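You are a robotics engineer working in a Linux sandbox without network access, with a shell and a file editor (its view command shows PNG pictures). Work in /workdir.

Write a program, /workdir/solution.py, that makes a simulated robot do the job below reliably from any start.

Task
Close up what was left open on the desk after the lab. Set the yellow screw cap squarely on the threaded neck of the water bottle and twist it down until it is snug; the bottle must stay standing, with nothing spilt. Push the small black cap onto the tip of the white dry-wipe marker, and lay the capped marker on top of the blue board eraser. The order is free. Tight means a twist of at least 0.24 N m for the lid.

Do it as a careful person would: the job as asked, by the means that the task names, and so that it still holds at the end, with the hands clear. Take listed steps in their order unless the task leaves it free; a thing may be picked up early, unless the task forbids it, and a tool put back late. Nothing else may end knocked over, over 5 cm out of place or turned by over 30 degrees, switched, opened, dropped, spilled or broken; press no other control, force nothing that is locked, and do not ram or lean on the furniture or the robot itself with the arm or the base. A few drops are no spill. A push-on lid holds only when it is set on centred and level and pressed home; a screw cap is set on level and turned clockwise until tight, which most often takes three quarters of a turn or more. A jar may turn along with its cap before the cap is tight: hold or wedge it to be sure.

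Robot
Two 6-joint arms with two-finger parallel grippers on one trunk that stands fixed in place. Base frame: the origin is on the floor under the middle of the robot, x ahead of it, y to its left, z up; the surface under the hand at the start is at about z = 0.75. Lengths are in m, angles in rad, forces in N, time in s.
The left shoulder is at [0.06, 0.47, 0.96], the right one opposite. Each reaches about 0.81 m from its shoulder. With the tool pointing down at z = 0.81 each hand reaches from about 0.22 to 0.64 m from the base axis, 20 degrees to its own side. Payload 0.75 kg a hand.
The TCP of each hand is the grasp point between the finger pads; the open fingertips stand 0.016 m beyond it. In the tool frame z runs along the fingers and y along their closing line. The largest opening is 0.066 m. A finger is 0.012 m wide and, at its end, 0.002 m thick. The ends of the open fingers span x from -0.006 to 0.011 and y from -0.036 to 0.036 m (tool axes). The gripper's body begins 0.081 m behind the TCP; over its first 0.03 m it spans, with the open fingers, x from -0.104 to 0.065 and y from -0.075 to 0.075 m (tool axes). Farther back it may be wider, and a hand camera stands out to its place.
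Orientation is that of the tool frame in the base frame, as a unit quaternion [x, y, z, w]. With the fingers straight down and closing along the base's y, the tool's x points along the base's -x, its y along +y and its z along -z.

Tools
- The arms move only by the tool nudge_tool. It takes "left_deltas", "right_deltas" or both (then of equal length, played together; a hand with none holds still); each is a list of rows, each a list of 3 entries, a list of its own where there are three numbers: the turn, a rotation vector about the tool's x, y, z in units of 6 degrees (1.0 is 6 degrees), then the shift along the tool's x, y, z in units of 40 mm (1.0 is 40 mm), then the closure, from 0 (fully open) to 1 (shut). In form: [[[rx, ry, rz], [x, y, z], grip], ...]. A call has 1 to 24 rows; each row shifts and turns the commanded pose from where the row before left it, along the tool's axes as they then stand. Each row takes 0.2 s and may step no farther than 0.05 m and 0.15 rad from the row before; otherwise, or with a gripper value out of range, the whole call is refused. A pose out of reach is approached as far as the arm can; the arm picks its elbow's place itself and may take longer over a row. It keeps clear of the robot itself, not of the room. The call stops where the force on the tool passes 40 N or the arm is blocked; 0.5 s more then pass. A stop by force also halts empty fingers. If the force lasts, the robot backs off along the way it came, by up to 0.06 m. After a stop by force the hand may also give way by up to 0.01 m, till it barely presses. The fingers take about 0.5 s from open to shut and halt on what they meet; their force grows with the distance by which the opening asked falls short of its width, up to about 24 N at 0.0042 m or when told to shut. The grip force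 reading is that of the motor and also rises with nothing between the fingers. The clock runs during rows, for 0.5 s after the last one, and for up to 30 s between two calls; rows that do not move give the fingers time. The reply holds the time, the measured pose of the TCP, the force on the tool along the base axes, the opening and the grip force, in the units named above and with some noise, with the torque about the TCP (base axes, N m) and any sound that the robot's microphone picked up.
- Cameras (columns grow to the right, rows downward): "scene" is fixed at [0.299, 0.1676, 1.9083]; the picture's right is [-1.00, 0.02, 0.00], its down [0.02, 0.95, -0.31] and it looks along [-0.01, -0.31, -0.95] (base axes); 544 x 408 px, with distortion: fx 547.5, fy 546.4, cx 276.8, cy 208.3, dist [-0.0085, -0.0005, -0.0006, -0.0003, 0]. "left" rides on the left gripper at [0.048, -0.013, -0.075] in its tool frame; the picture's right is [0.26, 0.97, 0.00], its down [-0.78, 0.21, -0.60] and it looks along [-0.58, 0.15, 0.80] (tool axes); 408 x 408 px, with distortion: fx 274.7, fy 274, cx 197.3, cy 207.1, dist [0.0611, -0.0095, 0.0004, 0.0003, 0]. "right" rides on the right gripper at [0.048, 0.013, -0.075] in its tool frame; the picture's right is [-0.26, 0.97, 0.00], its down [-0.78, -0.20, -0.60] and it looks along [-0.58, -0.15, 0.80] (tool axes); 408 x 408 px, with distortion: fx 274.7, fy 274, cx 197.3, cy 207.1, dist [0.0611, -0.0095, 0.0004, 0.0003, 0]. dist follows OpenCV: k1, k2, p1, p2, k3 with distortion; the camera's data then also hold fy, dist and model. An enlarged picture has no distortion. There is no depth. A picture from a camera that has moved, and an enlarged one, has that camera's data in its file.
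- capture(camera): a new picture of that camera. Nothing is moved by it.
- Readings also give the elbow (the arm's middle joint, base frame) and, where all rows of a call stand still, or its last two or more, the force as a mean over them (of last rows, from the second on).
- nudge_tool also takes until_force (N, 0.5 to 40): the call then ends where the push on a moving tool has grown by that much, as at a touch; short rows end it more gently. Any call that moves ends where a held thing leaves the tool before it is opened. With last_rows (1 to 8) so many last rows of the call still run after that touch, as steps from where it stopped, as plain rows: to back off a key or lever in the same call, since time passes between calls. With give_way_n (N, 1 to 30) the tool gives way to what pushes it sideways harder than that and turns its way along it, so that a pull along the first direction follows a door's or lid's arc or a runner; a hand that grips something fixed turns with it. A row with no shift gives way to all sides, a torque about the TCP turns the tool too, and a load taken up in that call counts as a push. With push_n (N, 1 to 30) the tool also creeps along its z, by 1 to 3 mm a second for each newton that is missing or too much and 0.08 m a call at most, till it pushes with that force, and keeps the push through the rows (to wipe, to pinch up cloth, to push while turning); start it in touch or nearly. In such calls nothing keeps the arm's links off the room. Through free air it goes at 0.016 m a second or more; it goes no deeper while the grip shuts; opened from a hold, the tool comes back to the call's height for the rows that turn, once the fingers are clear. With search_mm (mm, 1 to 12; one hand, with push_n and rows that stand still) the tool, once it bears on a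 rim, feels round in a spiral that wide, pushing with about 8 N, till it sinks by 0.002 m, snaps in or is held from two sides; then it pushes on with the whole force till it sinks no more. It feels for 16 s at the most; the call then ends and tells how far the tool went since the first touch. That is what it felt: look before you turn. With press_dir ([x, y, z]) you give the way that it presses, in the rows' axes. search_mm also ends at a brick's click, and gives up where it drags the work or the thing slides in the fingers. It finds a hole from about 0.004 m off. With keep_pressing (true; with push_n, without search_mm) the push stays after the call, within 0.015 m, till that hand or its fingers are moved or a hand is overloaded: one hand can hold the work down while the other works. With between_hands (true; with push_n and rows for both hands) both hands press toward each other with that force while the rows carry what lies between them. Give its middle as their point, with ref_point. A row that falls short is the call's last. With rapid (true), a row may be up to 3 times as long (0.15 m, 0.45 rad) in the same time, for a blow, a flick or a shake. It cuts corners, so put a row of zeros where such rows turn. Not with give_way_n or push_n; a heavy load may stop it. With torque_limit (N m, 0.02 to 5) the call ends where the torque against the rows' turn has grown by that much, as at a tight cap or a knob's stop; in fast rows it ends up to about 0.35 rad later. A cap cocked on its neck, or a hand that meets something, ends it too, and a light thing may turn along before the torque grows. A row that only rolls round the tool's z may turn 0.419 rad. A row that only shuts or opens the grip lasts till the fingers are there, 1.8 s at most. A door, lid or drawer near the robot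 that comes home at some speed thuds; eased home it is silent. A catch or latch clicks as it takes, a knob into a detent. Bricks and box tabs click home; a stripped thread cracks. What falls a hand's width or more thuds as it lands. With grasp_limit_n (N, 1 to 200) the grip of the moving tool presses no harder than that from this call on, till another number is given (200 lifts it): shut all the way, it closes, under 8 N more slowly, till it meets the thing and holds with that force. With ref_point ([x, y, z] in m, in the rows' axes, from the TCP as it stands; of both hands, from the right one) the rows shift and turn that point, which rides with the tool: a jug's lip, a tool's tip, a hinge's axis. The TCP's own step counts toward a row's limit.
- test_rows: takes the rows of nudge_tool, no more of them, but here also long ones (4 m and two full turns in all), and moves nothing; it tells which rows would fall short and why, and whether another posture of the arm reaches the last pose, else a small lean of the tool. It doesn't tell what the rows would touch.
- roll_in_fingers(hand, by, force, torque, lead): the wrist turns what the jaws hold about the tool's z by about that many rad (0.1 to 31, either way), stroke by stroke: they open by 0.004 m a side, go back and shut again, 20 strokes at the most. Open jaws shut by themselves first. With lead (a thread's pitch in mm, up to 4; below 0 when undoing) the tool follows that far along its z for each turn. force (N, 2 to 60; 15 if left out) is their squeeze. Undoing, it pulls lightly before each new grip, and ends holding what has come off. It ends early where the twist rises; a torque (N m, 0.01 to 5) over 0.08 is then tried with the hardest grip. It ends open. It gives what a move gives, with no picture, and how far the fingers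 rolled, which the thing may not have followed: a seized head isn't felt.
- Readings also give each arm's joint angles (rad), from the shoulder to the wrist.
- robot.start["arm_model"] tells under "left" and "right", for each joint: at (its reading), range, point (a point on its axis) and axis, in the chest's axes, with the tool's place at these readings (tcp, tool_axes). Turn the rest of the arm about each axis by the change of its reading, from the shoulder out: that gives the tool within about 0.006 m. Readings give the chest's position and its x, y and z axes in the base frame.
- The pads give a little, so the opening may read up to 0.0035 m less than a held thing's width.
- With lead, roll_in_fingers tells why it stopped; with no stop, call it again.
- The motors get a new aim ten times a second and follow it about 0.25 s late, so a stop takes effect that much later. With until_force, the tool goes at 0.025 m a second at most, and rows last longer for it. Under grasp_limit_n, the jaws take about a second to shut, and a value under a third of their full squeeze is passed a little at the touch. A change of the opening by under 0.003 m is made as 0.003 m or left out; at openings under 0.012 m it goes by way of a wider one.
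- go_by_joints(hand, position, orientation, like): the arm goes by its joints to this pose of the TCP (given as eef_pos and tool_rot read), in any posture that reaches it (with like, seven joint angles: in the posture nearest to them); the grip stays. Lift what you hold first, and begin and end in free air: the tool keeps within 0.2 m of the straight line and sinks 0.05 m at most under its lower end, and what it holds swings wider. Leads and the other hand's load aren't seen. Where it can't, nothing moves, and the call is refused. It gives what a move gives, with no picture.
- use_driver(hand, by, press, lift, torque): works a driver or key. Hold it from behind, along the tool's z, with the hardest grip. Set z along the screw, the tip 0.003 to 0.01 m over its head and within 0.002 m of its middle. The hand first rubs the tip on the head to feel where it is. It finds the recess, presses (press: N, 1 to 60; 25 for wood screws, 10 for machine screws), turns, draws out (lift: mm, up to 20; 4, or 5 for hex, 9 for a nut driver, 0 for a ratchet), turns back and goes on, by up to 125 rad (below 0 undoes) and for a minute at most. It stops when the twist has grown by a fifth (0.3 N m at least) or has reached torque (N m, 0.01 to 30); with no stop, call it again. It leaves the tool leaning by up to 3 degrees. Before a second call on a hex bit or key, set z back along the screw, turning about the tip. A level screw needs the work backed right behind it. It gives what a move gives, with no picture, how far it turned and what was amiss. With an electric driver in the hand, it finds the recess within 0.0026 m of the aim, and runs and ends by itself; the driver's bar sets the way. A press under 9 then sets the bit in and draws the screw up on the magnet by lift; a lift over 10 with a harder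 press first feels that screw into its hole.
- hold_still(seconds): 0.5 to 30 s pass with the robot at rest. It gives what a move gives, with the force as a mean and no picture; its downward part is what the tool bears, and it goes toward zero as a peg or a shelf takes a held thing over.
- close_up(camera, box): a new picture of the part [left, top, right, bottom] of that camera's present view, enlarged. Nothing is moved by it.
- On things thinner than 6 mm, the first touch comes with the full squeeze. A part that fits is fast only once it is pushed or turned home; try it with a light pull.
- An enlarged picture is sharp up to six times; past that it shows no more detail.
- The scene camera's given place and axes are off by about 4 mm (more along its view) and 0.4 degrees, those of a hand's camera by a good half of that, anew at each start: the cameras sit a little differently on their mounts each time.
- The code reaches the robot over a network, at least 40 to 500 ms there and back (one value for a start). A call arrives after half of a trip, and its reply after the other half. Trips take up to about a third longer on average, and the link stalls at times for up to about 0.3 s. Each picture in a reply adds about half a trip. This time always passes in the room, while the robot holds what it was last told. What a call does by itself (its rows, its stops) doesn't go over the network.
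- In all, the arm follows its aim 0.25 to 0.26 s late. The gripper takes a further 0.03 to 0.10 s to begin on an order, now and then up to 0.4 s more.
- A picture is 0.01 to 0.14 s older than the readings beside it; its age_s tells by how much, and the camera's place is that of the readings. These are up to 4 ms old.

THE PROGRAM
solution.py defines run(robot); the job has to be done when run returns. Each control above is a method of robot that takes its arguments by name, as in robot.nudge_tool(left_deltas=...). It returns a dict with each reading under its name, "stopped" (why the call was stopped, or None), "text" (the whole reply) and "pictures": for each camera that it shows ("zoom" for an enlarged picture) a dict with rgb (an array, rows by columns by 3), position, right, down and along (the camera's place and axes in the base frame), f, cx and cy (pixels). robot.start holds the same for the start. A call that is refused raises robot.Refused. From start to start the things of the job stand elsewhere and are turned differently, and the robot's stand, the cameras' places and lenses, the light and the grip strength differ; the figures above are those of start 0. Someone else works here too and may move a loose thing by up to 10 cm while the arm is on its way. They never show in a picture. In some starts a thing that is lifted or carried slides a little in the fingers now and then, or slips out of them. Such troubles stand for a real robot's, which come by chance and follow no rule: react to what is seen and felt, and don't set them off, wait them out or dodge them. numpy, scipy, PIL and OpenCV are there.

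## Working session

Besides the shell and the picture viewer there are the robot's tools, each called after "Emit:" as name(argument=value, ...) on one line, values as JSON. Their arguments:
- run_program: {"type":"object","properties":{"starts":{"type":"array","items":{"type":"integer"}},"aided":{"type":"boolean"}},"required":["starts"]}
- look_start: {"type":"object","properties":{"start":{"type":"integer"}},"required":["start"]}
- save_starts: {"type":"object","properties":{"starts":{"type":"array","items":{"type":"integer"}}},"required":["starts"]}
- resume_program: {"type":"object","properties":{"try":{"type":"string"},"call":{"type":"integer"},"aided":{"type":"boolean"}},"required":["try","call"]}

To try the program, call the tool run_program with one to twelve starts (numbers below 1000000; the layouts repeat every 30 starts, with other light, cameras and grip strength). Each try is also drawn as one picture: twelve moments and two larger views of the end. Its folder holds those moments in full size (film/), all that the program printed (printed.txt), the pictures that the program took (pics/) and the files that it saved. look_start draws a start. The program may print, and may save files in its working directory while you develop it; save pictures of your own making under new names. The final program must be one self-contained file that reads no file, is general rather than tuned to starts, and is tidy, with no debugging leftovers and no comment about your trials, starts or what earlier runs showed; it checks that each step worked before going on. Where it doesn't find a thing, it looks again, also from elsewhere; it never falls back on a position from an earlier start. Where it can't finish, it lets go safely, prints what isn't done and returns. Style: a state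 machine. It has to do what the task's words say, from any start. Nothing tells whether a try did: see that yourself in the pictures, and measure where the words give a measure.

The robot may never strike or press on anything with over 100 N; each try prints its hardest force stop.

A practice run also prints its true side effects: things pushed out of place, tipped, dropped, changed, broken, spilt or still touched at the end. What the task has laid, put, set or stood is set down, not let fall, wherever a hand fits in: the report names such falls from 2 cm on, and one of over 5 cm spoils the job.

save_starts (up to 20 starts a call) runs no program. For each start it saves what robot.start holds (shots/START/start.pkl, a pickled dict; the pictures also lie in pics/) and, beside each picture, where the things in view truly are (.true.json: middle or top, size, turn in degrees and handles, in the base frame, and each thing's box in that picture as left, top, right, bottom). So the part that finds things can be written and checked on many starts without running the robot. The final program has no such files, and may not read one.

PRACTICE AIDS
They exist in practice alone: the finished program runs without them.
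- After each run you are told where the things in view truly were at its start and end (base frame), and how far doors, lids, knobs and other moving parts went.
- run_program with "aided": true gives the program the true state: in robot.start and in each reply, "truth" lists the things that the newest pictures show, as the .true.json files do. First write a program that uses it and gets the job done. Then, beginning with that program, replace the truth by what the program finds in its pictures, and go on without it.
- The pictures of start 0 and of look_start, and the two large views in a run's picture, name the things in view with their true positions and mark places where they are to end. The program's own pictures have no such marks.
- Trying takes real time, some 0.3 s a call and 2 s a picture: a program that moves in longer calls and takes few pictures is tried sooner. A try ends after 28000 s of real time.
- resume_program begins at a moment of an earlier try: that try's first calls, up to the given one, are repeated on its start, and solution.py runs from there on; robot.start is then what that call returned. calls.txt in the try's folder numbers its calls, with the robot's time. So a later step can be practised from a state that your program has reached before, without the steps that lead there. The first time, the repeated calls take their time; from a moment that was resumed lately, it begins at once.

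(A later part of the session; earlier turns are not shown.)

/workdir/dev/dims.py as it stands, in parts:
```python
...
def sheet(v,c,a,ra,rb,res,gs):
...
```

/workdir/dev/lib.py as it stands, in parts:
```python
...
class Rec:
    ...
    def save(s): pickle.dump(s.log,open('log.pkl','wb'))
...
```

Emit:
run_program(starts=[731,821,827,828,830,831,833,834,836,837,839,810])

```text
start 731: the program ran to its end; ended at 563 s after 551 calls; force stops 0; side effects: none; picture: runs/053_start731/film.png
truly, at the start (base frame, m): dry-wipe marker middle [0.541, -0.073, 0.758], turned -45.0 degrees; board eraser middle [0.435, -0.175, 0.764], turned 59.0 degrees; water bottle middle [0.459, -0.31, 0.856], turned 25.0 degrees; microphone mute key middle [0.264, -0.54, 0.925], slid to -0.0 (shut 0.0, open 0.002); microphone head middle [0.264, -0.54, 0.87], turned to -0.0 degrees (shut 0.0, open 35.0); lid middle [0.24, -0.311, 0.756], turned -45.0 degrees; kit leaflet middle [0.386, -0.443, 0.751], its own corners [[0.296, -0.453, 0.75], [0.366, -0.531, 0.751], [0.476, -0.432, 0.75], [0.406, -0.354, 0.75]], 100% lying open; monitor screen middle [0.565, -0.657, 1.033], turned to -0.0 degrees (shut 0.0, open 15.0); desk microphone middle [0.264, -0.54, 0.8], turned -45.0 degrees; phone home key middle [0.503, -0.433, 0.761], slid to -0.0 (shut 0.0, open 0.002); marker cap middle [0.383, -0.128, 0.767], turned -45.0 degrees; pen middle [0.534, -0.489, 0.765], turned -42.0 degrees; microphone cord middle [0.398, -0.617, 0.781]; mobile phone middle [0.55, -0.479, 0.755], turned -45.0 degrees
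truly, at the end (base frame, m): dry-wipe marker middle [0.44, -0.166, 0.787], turned -31.0 degrees; board eraser middle [0.435, -0.175, 0.764], turned 59.0 degrees; water bottle middle [0.461, -0.31, 0.856], turned 30.0 degrees; lid middle [0.461, -0.31, 0.96], turned 79.0 degrees; microphone mute key middle [0.264, -0.54, 0.925], slid to -0.0 (shut 0.0, open 0.002); microphone head middle [0.264, -0.54, 0.87], turned to -0.0 degrees (shut 0.0, open 35.0); kit leaflet middle [0.386, -0.443, 0.751], its own corners [[0.296, -0.453, 0.75], [0.366, -0.531, 0.751], [0.476, -0.432, 0.75], [0.406, -0.354, 0.75]], 100% lying open; desk microphone middle [0.264, -0.54, 0.8], turned -45.0 degrees; phone home key middle [0.503, -0.433, 0.761], slid to -0.0 (shut 0.0, open 0.002); marker cap middle [0.467, -0.117, 0.787], turned 149.0 degrees; monitor screen middle [0.565, -0.657, 1.033], turned to -0.0 degrees (shut 0.0, open 15.0)
truly, parts that move: microphone mute key slides from 0 (shut) to 2 (open) mm: -0 at the start, -0 to -0 on the way, -0 at the end; microphone head turns from 0 (shut) to 35 (open) degrees: -0 at the start, -0 to -0 on the way, -0 at the end; monitor screen turns from 0 (shut) to 15 (open) degrees: -0 at the start, -0 to -0 on the way, -0 at the end; phone home key slides from 0 (shut) to 2 (open) mm: -0 at the start, -0 to -0 on the way, -0 at the end; top left desk drawer slides from 0 (shut) to 400 (open) mm: 0 at the start, 0 to 0 on the way, 0 at the end; blue car rear right wheel turns from 0 (shut) to 360 (open) degrees: 2.1 at the start, 2.1 to 2.1 on the way, 2.1 at the end; middle left desk drawer slides from 0 (shut) to 400 (open) mm: 0 at the start, 0 to 0 on the way, 0 at the end

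start 821: the program ran to its end; ended at 707 s after 609 calls; force stops 0; side effects: none; picture: runs/053_start821/film.png
truly, at the start (base frame, m): dry-wipe marker middle [0.541, -0.073, 0.758], turned -45.0 degrees; board eraser middle [0.435, -0.175, 0.764], turned 59.0 degrees; water bottle middle [0.459, -0.31, 0.856], turned 25.0 degrees; microphone mute key middle [0.264, -0.54, 0.925], slid to -0.0 (shut 0.0, open 0.002); microphone head middle [0.264, -0.54, 0.87], turned to -0.0 degrees (shut 0.0, open 35.0); lid middle [0.24, -0.311, 0.756], turned -45.0 degrees; desk microphone middle [0.264, -0.54, 0.8], turned -45.0 degrees; kit leaflet middle [0.386, -0.443, 0.751], its own corners [[0.296, -0.453, 0.75], [0.366, -0.531, 0.751], [0.476, -0.432, 0.75], [0.406, -0.354, 0.75]], 100% lying open; monitor screen middle [0.565, -0.657, 1.033], turned to -0.0 degrees (shut 0.0, open 15.0); microphone cord middle [0.398, -0.617, 0.781]; phone home key middle [0.503, -0.433, 0.761], slid to -0.0 (shut 0.0, open 0.002); white bottle cap middle [0.301, -0.654, 0.76], turned -45.0 degrees; blue car rear right wheel middle [0.185, -0.628, 0.756], turned to 2.1 degrees (shut 0.0, open 360.0); pen middle [0.534, -0.489, 0.765], turned -42.0 degrees; blue toy car middle [0.172, -0.649, 0.762], turned -146.0 degrees
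truly, at the end (base frame, m): dry-wipe marker middle [0.441, -0.165, 0.787], turned -30.0 degrees; board eraser middle [0.435, -0.174, 0.764], turned 59.0 degrees; water bottle middle [0.458, -0.312, 0.856], turned 23.0 degrees; lid middle [0.458, -0.312, 0.96], turned 78.0 degrees; microphone mute key middle [0.264, -0.54, 0.925], slid to -0.0 (shut 0.0, open 0.002); microphone head middle [0.264, -0.54, 0.87], turned to -0.0 degrees (shut 0.0, open 35.0); kit leaflet middle [0.386, -0.443, 0.751], its own corners [[0.296, -0.453, 0.75], [0.366, -0.531, 0.751], [0.476, -0.432, 0.75], [0.406, -0.354, 0.75]], 100% lying open; desk microphone middle [0.264, -0.54, 0.8], turned -45.0 degrees; phone home key middle [0.503, -0.433, 0.761], slid to -0.0 (shut 0.0, open 0.002); marker cap middle [0.468, -0.116, 0.787], turned 149.0 degrees; monitor screen middle [0.565, -0.657, 1.033], turned to -0.0 degrees (shut 0.0, open 15.0)
truly, parts that move: microphone mute key slides from 0 (shut) to 2 (open) mm: -0 at the start, -0 to -0 on the way, -0 at the end; microphone head turns from 0 (shut) to 35 (open) degrees: -0 at the start, -0 to -0 on the way, -0 at the end; monitor screen turns from 0 (shut) to 15 (open) degrees: -0 at the start, -0 to -0 on the way, -0 at the end; phone home key slides from 0 (shut) to 2 (open) mm: -0 at the start, -0 to -0 on the way, -0 at the end; blue car rear right wheel turns from 0 (shut) to 360 (open) degrees: 2.1 at the start, 2.1 to 2.1 on the way, 2.1 at the end; top left desk drawer slides from 0 (shut) to 400 (open) mm: 0 at the start, 0 to 0 on the way, 0 at the end; middle left desk drawer slides from 0 (shut) to 400 (open) mm: 0 at the start, 0 to 0 on the way, 0 at the end
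shift_bottle: no clear way for the right arm

start 827: the program ran to its end; ended at 605 s after 527 calls; force stops 0; side effects: none; picture: runs/053_start827/film.png
truly, at the start (base frame, m): dry-wipe marker middle [0.541, -0.073, 0.758], turned -45.0 degrees; board eraser middle [0.263, -0.173, 0.764], turned 141.0 degrees; water bottle middle [0.298, -0.385, 0.856], turned -3.0 degrees; microphone mute key middle [0.264, -0.54, 0.925], slid to -0.0 (shut 0.0, open 0.002); microphone head middle [0.264, -0.54, 0.87], turned to -0.0 degrees (shut 0.0, open 35.0); monitor screen middle [0.565, -0.657, 1.033], turned to -0.0 degrees (shut 0.0, open 15.0); kit leaflet middle [0.386, -0.443, 0.751], its own corners [[0.296, -0.453, 0.75], [0.366, -0.531, 0.751], [0.476, -0.432, 0.75], [0.406, -0.354, 0.75]], 100% lying open; desk microphone middle [0.264, -0.54, 0.8], turned -45.0 degrees; lid middle [0.24, -0.311, 0.756], turned -45.0 degrees; phone home key middle [0.503, -0.433, 0.761], slid to -0.0 (shut 0.0, open 0.002); microphone cord middle [0.398, -0.617, 0.781]; pen middle [0.534, -0.489, 0.765], turned -42.0 degrees; mobile phone middle [0.55, -0.479, 0.755], turned -45.0 degrees; white bottle cap middle [0.301, -0.654, 0.76], turned -45.0 degrees; paper scrap middle [0.38, -0.663, 0.751], its own corners [[0.349, -0.644, 0.751], [0.374, -0.698, 0.751], [0.41, -0.681, 0.751], [0.385, -0.627, 0.75]], 100% lying open; marker cap middle [0.383, -0.128, 0.767], turned -45.0 degrees
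truly, at the end (base frame, m): dry-wipe marker middle [0.271, -0.179, 0.787], turned 51.0 degrees; board eraser middle [0.263, -0.172, 0.764], turned 141.0 degrees; water bottle middle [0.298, -0.386, 0.856], turned -6.0 degrees; lid middle [0.298, -0.386, 0.96], turned 68.0 degrees; microphone mute key middle [0.264, -0.54, 0.925], slid to -0.0 (shut 0.0, open 0.002); microphone head middle [0.264, -0.54, 0.87], turned to -0.0 degrees (shut 0.0, open 35.0); marker cap middle [0.314, -0.216, 0.787], turned -129.0 degrees; kit leaflet middle [0.386, -0.443, 0.751], its own corners [[0.296, -0.453, 0.75], [0.366, -0.531, 0.751], [0.476, -0.432, 0.75], [0.406, -0.354, 0.75]], 100% lying open; desk microphone middle [0.264, -0.54, 0.8], turned -45.0 degrees; phone home key middle [0.503, -0.433, 0.761], slid to -0.0 (shut 0.0, open 0.002); monitor screen middle [0.565, -0.657, 1.033], turned to -0.0 degrees (shut 0.0, open 15.0)
truly, parts that move: microphone mute key slides from 0 (shut) to 2 (open) mm: -0 at the start, -0 to -0 on the way, -0 at the end; microphone head turns from 0 (shut) to 35 (open) degrees: -0 at the start, -0 to -0 on the way, -0 at the end; monitor screen turns from 0 (shut) to 15 (open) degrees: -0 at the start, -0 to -0 on the way, -0 at the end; phone home key slides from 0 (shut) to 2 (open) mm: -0 at the start, -0 to -0 on the way, -0 at the end; top right desk drawer slides from 0 (shut) to 400 (open) mm: 0 at the start, 0 to 0 on the way, 0 at the end; top left desk drawer slides from 0 (shut) to 400 (open) mm: 0 at the start, 0 to 0 on the way, 0 at the end; blue car rear right wheel turns from 0 (shut) to 360 (open) degrees: 2.1 at the start, 2.1 to 2.1 on the way, 2.1 at the end; middle left desk drawer slides from 0 (shut) to 400 (open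) mm: 0 at the start, 0 to 0 on the way, 0 at the end

start 828: the program ran to its end; ended at 708 s after 585 calls; force stops 0; side effects: none; picture: runs/053_start828/film.png
truly, at the start (base frame, m): dry-wipe marker middle [0.541, -0.073, 0.758], turned -45.0 degrees; board eraser middle [0.431, -0.191, 0.764], turned 39.0 degrees; water bottle middle [0.446, -0.3, 0.856], turned 82.0 degrees; microphone mute key middle [0.264, -0.539, 0.925], slid to -0.0 (shut 0.0, open 0.002); microphone head middle [0.264, -0.539, 0.87], turned to -0.0 degrees (shut 0.0, open 35.0); lid middle [0.241, -0.311, 0.756], turned -45.0 degrees
truly, at the end (base frame, m): dry-wipe marker middle [0.437, -0.184, 0.787], turned -51.0 degrees; board eraser middle [0.43, -0.192, 0.764], turned 39.0 degrees; water bottle middle [0.448, -0.3, 0.856], turned 78.0 degrees; lid middle [0.448, -0.3, 0.96], turned 70.0 degrees; microphone mute key middle [0.264, -0.539, 0.925], slid to -0.0 (shut 0.0, open 0.002); microphone head middle [0.264, -0.539, 0.87], turned to -0.0 degrees (shut 0.0, open 35.0); kit leaflet middle [0.386, -0.442, 0.751], its own corners [[0.296, -0.453, 0.75], [0.366, -0.531, 0.751], [0.476, -0.432, 0.75], [0.406, -0.354, 0.75]], 100% lying open; desk microphone middle [0.264, -0.539, 0.8], turned -45.0 degrees; marker cap middle [0.481, -0.15, 0.787], turned -51.0 degrees; phone home key middle [0.504, -0.433, 0.761], slid to -0.0 (shut 0.0, open 0.002)
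truly, parts that move: microphone mute key slides from 0 (shut) to 2 (open) mm: -0 at the start, -0 to -0 on the way, -0 at the end; microphone head turns from 0 (shut) to 35 (open) degrees: -0 at the start, -0 to -0 on the way, -0 at the end; monitor screen turns from 0 (shut) to 15 (open) degrees: -0 at the start, -0 to -0 on the way, -0 at the end; phone home key slides from 0 (shut) to 2 (open) mm: -0 at the start, -0 to -0 on the way, -0 at the end; top left desk drawer slides from 0 (shut) to 400 (open) mm: 0 at the start, 0 to 0 on the way, 0 at the end; blue car rear right wheel turns from 0 (shut) to 360 (open) degrees: 2.1 at the start, 2.1 to 2.1 on the way, 2.1 at the end; middle left desk drawer slides from 0 (shut) to 400 (open) mm: 0 at the start, 0 to 0 on the way, 0 at the end

start 830: the program ran to its end; ended at 623 s after 617 calls; force stops 0; side effects: none; picture: runs/053_start830/film.png
truly, at the start (base frame, m): dry-wipe marker middle [0.541, -0.073, 0.758], turned -45.0 degrees; board eraser middle [0.419, -0.177, 0.764], turned 48.0 degrees; water bottle middle [0.464, -0.267, 0.856], turned 76.0 degrees; microphone mute key middle [0.264, -0.54, 0.925], slid to -0.0 (shut 0.0, open 0.002); microphone head middle [0.264, -0.54, 0.87], turned to -0.0 degrees (shut 0.0, open 35.0); monitor screen middle [0.565, -0.657, 1.033], turned to -0.0 degrees (shut 0.0, open 15.0); lid middle [0.24, -0.311, 0.756], turned -45.0 degrees
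truly, at the end (base frame, m): dry-wipe marker middle [0.425, -0.167, 0.787], turned -42.0 degrees; board eraser middle [0.418, -0.177, 0.764], turned 48.0 degrees; water bottle middle [0.465, -0.266, 0.856], turned 74.0 degrees; lid middle [0.465, -0.266, 0.96], turned 72.0 degrees; microphone mute key middle [0.264, -0.54, 0.925], slid to -0.0 (shut 0.0, open 0.002); microphone head middle [0.264, -0.54, 0.87], turned to -0.0 degrees (shut 0.0, open 35.0); kit leaflet middle [0.386, -0.443, 0.751], its own corners [[0.296, -0.453, 0.75], [0.366, -0.531, 0.751], [0.476, -0.432, 0.75], [0.406, -0.354, 0.75]], 100% lying open; desk microphone middle [0.264, -0.54, 0.8], turned -45.0 degrees; marker cap middle [0.463, -0.127, 0.787], turned -42.0 degrees; phone home key middle [0.503, -0.433, 0.761], slid to -0.0 (shut 0.0, open 0.002)
truly, parts that move: microphone mute key slides from 0 (shut) to 2 (open) mm: -0 at the start, -0 to -0 on the way, -0 at the end; microphone head turns from 0 (shut) to 35 (open) degrees: -0 at the start, -0 to -0 on the way, -0 at the end; monitor screen turns from 0 (shut) to 15 (open) degrees: -0 at the start, -0 to -0 on the way, -0 at the end; phone home key slides from 0 (shut) to 2 (open) mm: -0 at the start, -0 to -0 on the way, -0 at the end; top left desk drawer slides from 0 (shut) to 400 (open) mm: 0 at the start, 0 to 0 on the way, 0 at the end; blue car rear right wheel turns from 0 (shut) to 360 (open) degrees: 2.1 at the start, 2.1 to 2.1 on the way, 2.1 at the end; middle left desk drawer slides from 0 (shut) to 400 (open) mm: 0 at the start, 0 to 0 on the way, 0 at the end

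start 831: the program ran to its end; ended at 614 s after 547 calls; force stops 0; side effects: none; picture: runs/053_start831/film.png
truly, at the start (base frame, m): dry-wipe marker middle [0.541, -0.073, 0.758], turned -45.0 degrees; board eraser middle [0.223, -0.2, 0.764], turned 89.0 degrees; water bottle middle [0.426, -0.293, 0.856], turned 1.0 degrees; microphone mute key middle [0.264, -0.54, 0.925], slid to -0.0 (shut 0.0, open 0.002); microphone head middle [0.264, -0.54, 0.87], turned to -0.0 degrees (shut 0.0, open 35.0); monitor screen middle [0.565, -0.657, 1.033], turned to -0.0 degrees (shut 0.0, open 15.0); desk microphone middle [0.264, -0.54, 0.8], turned -45.0 degrees; kit leaflet middle [0.386, -0.443, 0.751], its own corners [[0.296, -0.453, 0.75], [0.366, -0.531, 0.751], [0.476, -0.432, 0.75], [0.406, -0.354, 0.75]], 100% lying open; lid middle [0.24, -0.311, 0.756], turned -45.0 degrees; microphone cord middle [0.398, -0.617, 0.781]; phone home key middle [0.503, -0.433, 0.761], slid to -0.0 (shut 0.0, open 0.002); pen middle [0.534, -0.489, 0.765], turned -42.0 degrees; white bottle cap middle [0.301, -0.654, 0.76], turned -45.0 degrees
truly, at the end (base frame, m): dry-wipe marker middle [0.231, -0.189, 0.787], turned 0.0 degrees; board eraser middle [0.223, -0.2, 0.764], turned 89.0 degrees; water bottle middle [0.43, -0.29, 0.856], turned -4.0 degrees; lid middle [0.43, -0.29, 0.96], turned 65.0 degrees; microphone mute key middle [0.264, -0.54, 0.925], slid to -0.0 (shut 0.0, open 0.002); microphone head middle [0.264, -0.54, 0.87], turned to -0.0 degrees (shut 0.0, open 35.0); marker cap middle [0.233, -0.133, 0.786], turned -1.0 degrees; kit leaflet middle [0.386, -0.443, 0.751], its own corners [[0.296, -0.453, 0.75], [0.366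, -0.531, 0.751], [0.476, -0.432, 0.75], [0.406, -0.354, 0.75]], 100% lying open; desk microphone middle [0.264, -0.54, 0.8], turned -45.0 degrees; phone home key middle [0.503, -0.433, 0.761], slid to -0.0 (shut 0.0, open 0.002); monitor screen middle [0.565, -0.657, 1.033], turned to -0.0 degrees (shut 0.0, open 15.0)
truly, parts that move: microphone mute key slides from 0 (shut) to 2 (open) mm: -0 at the start, -0 to -0 on the way, -0 at the end; microphone head turns from 0 (shut) to 35 (open) degrees: -0 at the start, -0 to -0 on the way, -0 at the end; monitor screen turns from 0 (shut) to 15 (open) degrees: -0 at the start, -0 to -0 on the way, -0 at the end; phone home key slides from 0 (shut) to 2 (open) mm: -0 at the start, -0 to -0 on the way, -0 at the end; top left desk drawer slides from 0 (shut) to 400 (open) mm: 0 at the start, 0 to 0 on the way, 0 at the end; blue car rear right wheel turns from 0 (shut) to 360 (open) degrees: 2.1 at the start, 2.1 to 2.1 on the way, 2.1 at the end; middle left desk drawer slides from 0 (shut) to 400 (open) mm: 0 at the start, 0 to 0 on the way, 0 at the end

start 833: the program ran to its end; ended at 506 s after 501 calls; force stops 0; side effects: none; picture: runs/053_start833/film.png
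truly, at the start (base frame, m): dry-wipe marker middle [0.541, -0.073, 0.758], turned -45.0 degrees; board eraser middle [0.394, -0.213, 0.764], turned -119.0 degrees; water bottle middle [0.315, -0.329, 0.856], turned 133.0 degrees; monitor screen middle [0.565, -0.657, 1.033], turned to -0.0 degrees (shut 0.0, open 15.0); kit leaflet middle [0.386, -0.443, 0.751], its own corners [[0.296, -0.453, 0.75], [0.366, -0.531, 0.751], [0.476, -0.432, 0.75], [0.406, -0.354, 0.75]], 100% lying open; phone home key middle [0.503, -0.433, 0.761], slid to -0.0 (shut 0.0, open 0.002); desk microphone middle [0.264, -0.54, 0.8], turned -45.0 degrees; microphone cord middle [0.398, -0.617, 0.781]; pen middle [0.534, -0.489, 0.765], turned -42.0 degrees; lid middle [0.24, -0.311, 0.756], turned -45.0 degrees; mobile phone middle [0.55, -0.479, 0.755], turned -45.0 degrees; white bottle cap middle [0.301, -0.654, 0.76], turned -45.0 degrees; paper scrap middle [0.38, -0.663, 0.751], its own corners [[0.349, -0.644, 0.751], [0.374, -0.698, 0.751], [0.41, -0.681, 0.751], [0.385, -0.627, 0.75]], 100% lying open; sticky note middle [0.728, -0.459, 0.866], turned -45.0 degrees; white bead middle [0.622, -0.43, 0.753], turned 115.0 degrees; sticky note leaf middle [0.718, -0.45, 0.839], its own corners [[0.729, -0.409, 0.817], [0.678, -0.46, 0.817], [0.702, -0.484, 0.866], [0.753, -0.433, 0.866]], 61% lying open
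truly, at the end (base frame, m): dry-wipe marker middle [0.394, -0.209, 0.787], turned -28.0 degrees; board eraser middle [0.393, -0.213, 0.764], turned -119.0 degrees; water bottle middle [0.312, -0.326, 0.856], turned 133.0 degrees; lid middle [0.312, -0.326, 0.96], turned 72.0 degrees; microphone mute key middle [0.264, -0.54, 0.925], slid to -0.0 (shut 0.0, open 0.002); microphone head middle [0.264, -0.54, 0.87], turned to -0.0 degrees (shut 0.0, open 35.0); marker cap middle [0.42, -0.16, 0.788], turned 152.0 degrees; kit leaflet middle [0.386, -0.443, 0.751], its own corners [[0.296, -0.453, 0.75], [0.366, -0.531, 0.751], [0.476, -0.432, 0.75], [0.406, -0.354, 0.75]], 100% lying open; desk microphone middle [0.264, -0.54, 0.8], turned -45.0 degrees; phone home key middle [0.503, -0.433, 0.761], slid to -0.0 (shut 0.0, open 0.002)
truly, parts that move: monitor screen turns from 0 (shut) to 15 (open) degrees: -0 at the start, -0 to -0 on the way, -0 at the end; phone home key slides from 0 (shut) to 2 (open) mm: -0 at the start, -0 to -0 on the way, -0 at the end; microphone mute key slides from 0 (shut) to 2 (open) mm: -0 at the start, -0 to -0 on the way, -0 at the end; microphone head turns from 0 (shut) to 35 (open) degrees: -0 at the start, -0 to -0 on the way, -0 at the end; top left desk drawer slides from 0 (shut) to 400 (open) mm: 0 at the start, 0 to 0 on the way, 0 at the end; blue car rear right wheel turns from 0 (shut) to 360 (open) degrees: 2.1 at the start, 2.1 to 2.1 on the way, 2.1 at the end; middle left desk drawer slides from 0 (shut) to 400 (open) mm: 0 at the start, 0 to 0 on the way, 0 at the end

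start 834: the program ran to its end; ended at 602 s after 461 calls; force stops 0; side effects: none; picture: runs/053_start834/film.png
truly, at the start (base frame, m): dry-wipe marker middle [0.541, -0.073, 0.758], turned -45.0 degrees; board eraser middle [0.264, -0.164, 0.764], turned -88.0 degrees; water bottle middle [0.454, -0.294, 0.856], turned -53.0 degrees; microphone mute key middle [0.264, -0.54, 0.925], slid to -0.0 (shut 0.0, open 0.002); microphone head middle [0.264, -0.54, 0.87], turned to -0.0 degrees (shut 0.0, open 35.0); lid middle [0.24, -0.311, 0.756], turned -45.0 degrees; monitor screen middle [0.565, -0.657, 1.033], turned to -0.0 degrees (shut 0.0, open 15.0); kit leaflet middle [0.386, -0.443, 0.751], its own corners [[0.296, -0.453, 0.75], [0.366, -0.531, 0.751], [0.476, -0.432, 0.75], [0.406, -0.354, 0.75]], 100% lying open; desk microphone middle [0.264, -0.54, 0.8], turned -45.0 degrees
truly, at the end (base frame, m): dry-wipe marker middle [0.265, -0.154, 0.787], turned 2.0 degrees; board eraser middle [0.264, -0.164, 0.764], turned -88.0 degrees; water bottle middle [0.453, -0.294, 0.856], turned -47.0 degrees; lid middle [0.453, -0.294, 0.96], turned 59.0 degrees; microphone mute key middle [0.264, -0.54, 0.925], slid to -0.0 (shut 0.0, open 0.002); microphone head middle [0.264, -0.54, 0.87], turned to -0.0 degrees (shut 0.0, open 35.0); kit leaflet middle [0.386, -0.443, 0.751], its own corners [[0.296, -0.453, 0.75], [0.366, -0.531, 0.751], [0.476, -0.432, 0.75], [0.406, -0.354, 0.75]], 100% lying open; marker cap middle [0.264, -0.098, 0.787], turned 2.0 degrees; desk microphone middle [0.264, -0.54, 0.8], turned -45.0 degrees; phone home key middle [0.503, -0.433, 0.761], slid to -0.0 (shut 0.0, open 0.002); monitor screen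 middle [0.565, -0.657, 1.033], turned to -0.0 degrees (shut 0.0, open 15.0)
truly, parts that move: microphone mute key slides from 0 (shut) to 2 (open) mm: -0 at the start, -0 to -0 on the way, -0 at the end; microphone head turns from 0 (shut) to 35 (open) degrees: -0 at the start, -0 to -0 on the way, -0 at the end; monitor screen turns from 0 (shut) to 15 (open) degrees: -0 at the start, -0 to -0 on the way, -0 at the end; phone home key slides from 0 (shut) to 2 (open) mm: -0 at the start, -0 to -0 on the way, -0 at the end; top left desk drawer slides from 0 (shut) to 400 (open) mm: 0 at the start, 0 to 0 on the way, 0 at the end; blue car rear right wheel turns from 0 (shut) to 360 (open) degrees: 2.1 at the start, 2.1 to 2.1 on the way, 2.1 at the end; middle left desk drawer slides from 0 (shut) to 400 (open) mm: 0 at the start, 0 to 0 on the way, 0 at the end; top right desk drawer slides from 0 (shut) to 400 (open) mm: 0 at the start, 0 to 0 on the way, 0 at the end

start 836: the program ran to its end; ended at 543 s after 507 calls; force stops 0; side effects: none; picture: runs/053_start836/film.png
truly, at the start (base frame, m): dry-wipe marker middle [0.541, -0.073, 0.758], turned -45.0 degrees; board eraser middle [0.273, -0.212, 0.764], turned -32.0 degrees; water bottle middle [0.453, -0.249, 0.856], turned 111.0 degrees; microphone mute key middle [0.264, -0.54, 0.925], slid to -0.0 (shut 0.0, open 0.002); microphone head middle [0.264, -0.54, 0.87], turned to -0.0 degrees (shut 0.0, open 35.0); desk microphone middle [0.264, -0.54, 0.8], turned -45.0 degrees; monitor screen middle [0.565, -0.657, 1.033], turned to -0.0 degrees (shut 0.0, open 15.0); kit leaflet middle [0.386, -0.443, 0.751], its own corners [[0.296, -0.453, 0.75], [0.366,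 -0.531, 0.751], [0.476, -0.432, 0.75], [0.406, -0.354, 0.75]], 100% lying open; lid middle [0.24, -0.311, 0.756], turned -45.0 degrees; microphone cord middle [0.398, -0.617, 0.781]; white bottle cap middle [0.301, -0.654, 0.76], turned -45.0 degrees; phone home key middle [0.503, -0.433, 0.761], slid to -0.0 (shut 0.0, open 0.002); pen middle [0.534, -0.489, 0.765], turned -42.0 degrees; blue toy car middle [0.172, -0.649, 0.762], turned -146.0 degrees; paper scrap middle [0.38, -0.663, 0.751], its own corners [[0.349, -0.644, 0.751], [0.374, -0.698, 0.751], [0.41, -0.681, 0.751], [0.385, -0.627, 0.75]], 100% lying open; mobile phone middle [0.55, -0.479, 0.755], turned -45.0 degrees
truly, at the end (base frame, m): dry-wipe marker middle [0.263, -0.205, 0.787], turned 58.0 degrees; board eraser middle [0.273, -0.212, 0.764], turned -32.0 degrees; water bottle middle [0.452, -0.247, 0.856], turned 108.0 degrees; lid middle [0.452, -0.247, 0.96], turned 78.0 degrees; microphone mute key middle [0.264, -0.54, 0.925], slid to -0.0 (shut 0.0, open 0.002); microphone head middle [0.264, -0.54, 0.87], turned to -0.0 degrees (shut 0.0, open 35.0); marker cap middle [0.217, -0.174, 0.787], turned 58.0 degrees; kit leaflet middle [0.386, -0.443, 0.751], its own corners [[0.296, -0.453, 0.75], [0.366, -0.531, 0.751], [0.476, -0.432, 0.75], [0.406, -0.354, 0.75]], 100% lying open; desk microphone middle [0.264, -0.54, 0.8], turned -45.0 degrees; phone home key middle [0.503, -0.433, 0.761], slid to -0.0 (shut 0.0, open 0.002)
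truly, parts that move: microphone mute key slides from 0 (shut) to 2 (open) mm: -0 at the start, -0 to -0 on the way, -0 at the end; microphone head turns from 0 (shut) to 35 (open) degrees: -0 at the start, -0 to -0 on the way, -0 at the end; monitor screen turns from 0 (shut) to 15 (open) degrees: -0 at the start, -0 to -0 on the way, -0 at the end; phone home key slides from 0 (shut) to 2 (open) mm: -0 at the start, -0 to -0 on the way, -0 at the end; top left desk drawer slides from 0 (shut) to 400 (open) mm: 0 at the start, 0 to 0 on the way, 0 at the end; blue car rear right wheel turns from 0 (shut) to 360 (open) degrees: 2.1 at the start, 2.1 to 2.1 on the way, 2.1 at the end; middle left desk drawer slides from 0 (shut) to 400 (open) mm: 0 at the start, 0 to 0 on the way, 0 at the end

start 837: the program ran to its end; ended at 599 s after 506 calls; force stops 0; side effects: none; picture: runs/053_start837/film.png
truly, at the start (base frame, m): dry-wipe marker middle [0.541, -0.073, 0.758], turned -45.0 degrees; board eraser middle [0.29, -0.136, 0.764], turned 60.0 degrees; water bottle middle [0.373, -0.215, 0.856], turned 53.0 degrees; microphone mute key middle [0.264, -0.539, 0.925], slid to -0.0 (shut 0.0, open 0.002); microphone head middle [0.264, -0.539, 0.87], turned to -0.0 degrees (shut 0.0, open 35.0); monitor screen middle [0.565, -0.657, 1.033], turned to -0.0 degrees (shut 0.0, open 15.0); lid middle [0.241, -0.311, 0.756], turned -45.0 degrees; kit leaflet middle [0.386, -0.442, 0.751], its own corners [[0.296, -0.453, 0.75], [0.366, -0.531, 0.751], [0.476, -0.432, 0.75], [0.406, -0.354, 0.75]], 100% lying open; desk microphone middle [0.264, -0.539, 0.8], turned -45.0 degrees
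truly, at the end (base frame, m): dry-wipe marker middle [0.293, -0.127, 0.787], turned -30.0 degrees; board eraser middle [0.284, -0.131, 0.764], turned 60.0 degrees; water bottle middle [0.374, -0.212, 0.856], turned 51.0 degrees; lid middle [0.374, -0.212, 0.96], turned 64.0 degrees; microphone mute key middle [0.264, -0.539, 0.925], slid to -0.0 (shut 0.0, open 0.002); microphone head middle [0.264, -0.539, 0.87], turned to -0.0 degrees (shut 0.0, open 35.0); kit leaflet middle [0.386, -0.442, 0.751], its own corners [[0.296, -0.453, 0.75], [0.366, -0.531, 0.751], [0.476, -0.432, 0.75], [0.406, -0.354, 0.75]], 100% lying open; desk microphone middle [0.264, -0.539, 0.8], turned -45.0 degrees; marker cap middle [0.321, -0.079, 0.789], turned 151.0 degrees; phone home key middle [0.504, -0.433, 0.761], slid to -0.0 (shut 0.0, open 0.002)
truly, parts that move: microphone mute key slides from 0 (shut) to 2 (open) mm: -0 at the start, -0 to -0 on the way, -0 at the end; microphone head turns from 0 (shut) to 35 (open) degrees: -0 at the start, -0 to -0 on the way, -0 at the end; monitor screen turns from 0 (shut) to 15 (open) degrees: -0 at the start, -0 to -0 on the way, -0 at the end; phone home key slides from 0 (shut) to 2 (open) mm: -0 at the start, -0 to -0 on the way, -0 at the end; top left desk drawer slides from 0 (shut) to 400 (open) mm: 0 at the start, 0 to 0 on the way, 0 at the end; blue car rear right wheel turns from 0 (shut) to 360 (open) degrees: 2.1 at the start, 2.1 to 2.1 on the way, 2.1 at the end; middle left desk drawer slides from 0 (shut) to 400 (open) mm: 0 at the start, 0 to 0 on the way, 0 at the end

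start 839: the program ran to its end; ended at 588 s after 484 calls; force stops 0; side effects: none; picture: runs/053_start839/film.png
truly, at the start (base frame, m): dry-wipe marker middle [0.541, -0.073, 0.758], turned -45.0 degrees; board eraser middle [0.436, -0.244, 0.764], turned -39.0 degrees; water bottle middle [0.356, -0.315, 0.856], turned -128.0 degrees; microphone mute key middle [0.264, -0.54, 0.925], slid to -0.0 (shut 0.0, open 0.002); microphone head middle [0.264, -0.54, 0.87], turned to -0.0 degrees (shut 0.0, open 35.0); monitor screen middle [0.565, -0.657, 1.033], turned to -0.0 degrees (shut 0.0, open 15.0); lid middle [0.24, -0.311, 0.756], turned -45.0 degrees; kit leaflet middle [0.386, -0.443, 0.751], its own corners [[0.296, -0.453, 0.75], [0.366, -0.531, 0.751], [0.476, -0.432, 0.75], [0.406, -0.354, 0.75]], 100% lying open; desk microphone middle [0.264, -0.54, 0.8], turned -45.0 degrees
truly, at the end (base frame, m): dry-wipe marker middle [0.429, -0.234, 0.787], turned -131.0 degrees; board eraser middle [0.436, -0.244, 0.764], turned -39.0 degrees; water bottle middle [0.358, -0.315, 0.856], turned -132.0 degrees; lid middle [0.358, -0.315, 0.96], turned 79.0 degrees; microphone mute key middle [0.264, -0.54, 0.925], slid to -0.0 (shut 0.0, open 0.002); microphone head middle [0.264, -0.54, 0.87], turned to -0.0 degrees (shut 0.0, open 35.0); marker cap middle [0.386, -0.199, 0.787], turned -130.0 degrees; kit leaflet middle [0.386, -0.443, 0.751], its own corners [[0.296, -0.453, 0.75], [0.366, -0.531, 0.751], [0.476, -0.432, 0.75], [0.406, -0.354, 0.75]], 100% lying open; desk microphone middle [0.264, -0.54, 0.8], turned -45.0 degrees; phone home key middle [0.503, -0.433, 0.761], slid to -0.0 (shut 0.0, open 0.002); monitor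 screen middle [0.565, -0.657, 1.033], turned to -0.0 degrees (shut 0.0, open 15.0)
truly, parts that move: microphone mute key slides from 0 (shut) to 2 (open) mm: -0 at the start, -0 to -0 on the way, -0 at the end; microphone head turns from 0 (shut) to 35 (open) degrees: -0 at the start, -0 to -0 on the way, -0 at the end; monitor screen turns from 0 (shut) to 15 (open) degrees: -0 at the start, -0 to -0 on the way, -0 at the end; phone home key slides from 0 (shut) to 2 (open) mm: -0 at the start, -0 to -0 on the way, -0 at the end; top left desk drawer slides from 0 (shut) to 400 (open) mm: 0 at the start, 0 to 0 on the way, 0 at the end; blue car rear right wheel turns from 0 (shut) to 360 (open) degrees: 2.1 at the start, 2.1 to 2.1 on the way, 2.1 at the end; middle left desk drawer slides from 0 (shut) to 400 (open) mm: 0 at the start, 0 to 0 on the way, 0 at the end

start 810: the program ran to its end; ended at 756 s after 555 calls; force stops 0; side effects: none; picture: runs/053_start810/film.png
truly, at the start (base frame, m): dry-wipe marker middle [0.541, -0.073, 0.758], turned -45.0 degrees; board eraser middle [0.289, -0.226, 0.764], turned 99.0 degrees; water bottle middle [0.316, -0.366, 0.856], turned -38.0 degrees; microphone mute key middle [0.264, -0.54, 0.925], slid to -0.0 (shut 0.0, open 0.002); microphone head middle [0.264, -0.54, 0.87], turned to -0.0 degrees (shut 0.0, open 35.0); lid middle [0.24, -0.311, 0.756], turned -45.0 degrees; kit leaflet middle [0.386, -0.443, 0.751], its own corners [[0.296, -0.453, 0.75], [0.366, -0.531, 0.751], [0.476, -0.432, 0.75], [0.406, -0.354, 0.75]], 100% lying open; monitor screen middle [0.565, -0.657, 1.033], turned to -0.0 degrees (shut 0.0, open 15.0); desk microphone middle [0.264, -0.54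, 0.8], turned -45.0 degrees; phone home key middle [0.503, -0.433, 0.761], slid to -0.0 (shut 0.0, open 0.002); pen middle [0.534, -0.489, 0.765], turned -42.0 degrees; microphone cord middle [0.398, -0.617, 0.781]; marker cap middle [0.383, -0.128, 0.767], turned -45.0 degrees; mobile phone middle [0.55, -0.479, 0.755], turned -45.0 degrees; white bottle cap middle [0.301, -0.654, 0.76], turned -45.0 degrees
truly, at the end (base frame, m): dry-wipe marker middle [0.362, -0.275, 0.787], turned 8.0 degrees; board eraser middle [0.364, -0.281, 0.764], turned 98.0 degrees; water bottle middle [0.311, -0.372, 0.856], turned -38.0 degrees; lid middle [0.311, -0.372, 0.96], turned 82.0 degrees; microphone mute key middle [0.264, -0.54, 0.925], slid to -0.0 (shut 0.0, open 0.002); microphone head middle [0.264, -0.54, 0.87], turned to -0.0 degrees (shut 0.0, open 35.0); marker cap middle [0.353, -0.22, 0.788], turned -172.0 degrees; kit leaflet middle [0.386, -0.443, 0.751], its own corners [[0.296, -0.453, 0.75], [0.366, -0.531, 0.751], [0.476, -0.432, 0.75], [0.406, -0.354, 0.75]], 100% lying open; desk microphone middle [0.264, -0.54, 0.8], turned -45.0 degrees; phone home key middle [0.503, -0.433, 0.761], slid to -0.0 (shut 0.0, open 0.002); monitor screen middle [0.565, -0.657, 1.033], turned to -0.0 degrees (shut 0.0, open 15.0)
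truly, parts that move: microphone mute key slides from 0 (shut) to 2 (open) mm: -0 at the start, -0 to -0 on the way, -0 at the end; microphone head turns from 0 (shut) to 35 (open) degrees: -0 at the start, -0 to -0 on the way, -0 at the end; monitor screen turns from 0 (shut) to 15 (open) degrees: -0 at the start, -0 to -0 on the way, -0 at the end; phone home key slides from 0 (shut) to 2 (open) mm: -0 at the start, -0 to -0 on the way, -0 at the end; top right desk drawer slides from 0 (shut) to 400 (open) mm: 0 at the start, 0 to 0 on the way, 0 at the end; top left desk drawer slides from 0 (shut) to 400 (open) mm: 0 at the start, 0 to 0 on the way, 0 at the end; blue car rear right wheel turns from 0 (shut) to 360 (open) degrees: 2.1 at the start, 2.1 to 2.1 on the way, 2.1 at the end; middle left desk drawer slides from 0 (shut) to 400 (open) mm: 0 at the start, 0 to 0 on the way, 0 at the end
lay_down: the eraser has been moved
shift_bottle: the bottle is not where it was
```

```bash
cd /workdir && cat > dev/ends.py <<'E'
import sys,glob
from PIL import Image,ImageDraw
fs=[f for r in sys.argv[1:] for f in sorted(glob.glob(f'/workdir/runs/{r}_start*/film.png'))]
W=400;n=4;sheet=Image.new('RGB',(W*n,W*((len(fs)+n-1)//n)))
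for i,f in enumerate(fs):
    im=Image.open(f).convert('RGB').crop((760,600,1160,1000)); ImageDraw.Draw(im).text((5,5),f.split('/')[-2],fill=(255,0,0)); sheet.paste(im,(W*(i%n),W*(i//n)))
sheet.save(f'/workdir/dev/ends_{sys.argv[1]}.png')
E
python dev/ends.py 053; python dev/ends.py 051; ls runs/053_start810 runs/053_start810/film; cat runs/053_start810/printed.txt
```

```text
runs/053_start810:
calls.txt
film
film.png
pics
printed.txt
solution.py

runs/053_start810/film:
00_0s.png
01_39s.png
02_69s.png
03_109s.png
04_140s.png
05_192s.png
06_239s.png
07_335s.png
08_414s.png
09_570s.png
10_668s.png
11_756s.png
lay_down: the eraser has been moved
shift_bottle: the bottle is not where it was
```

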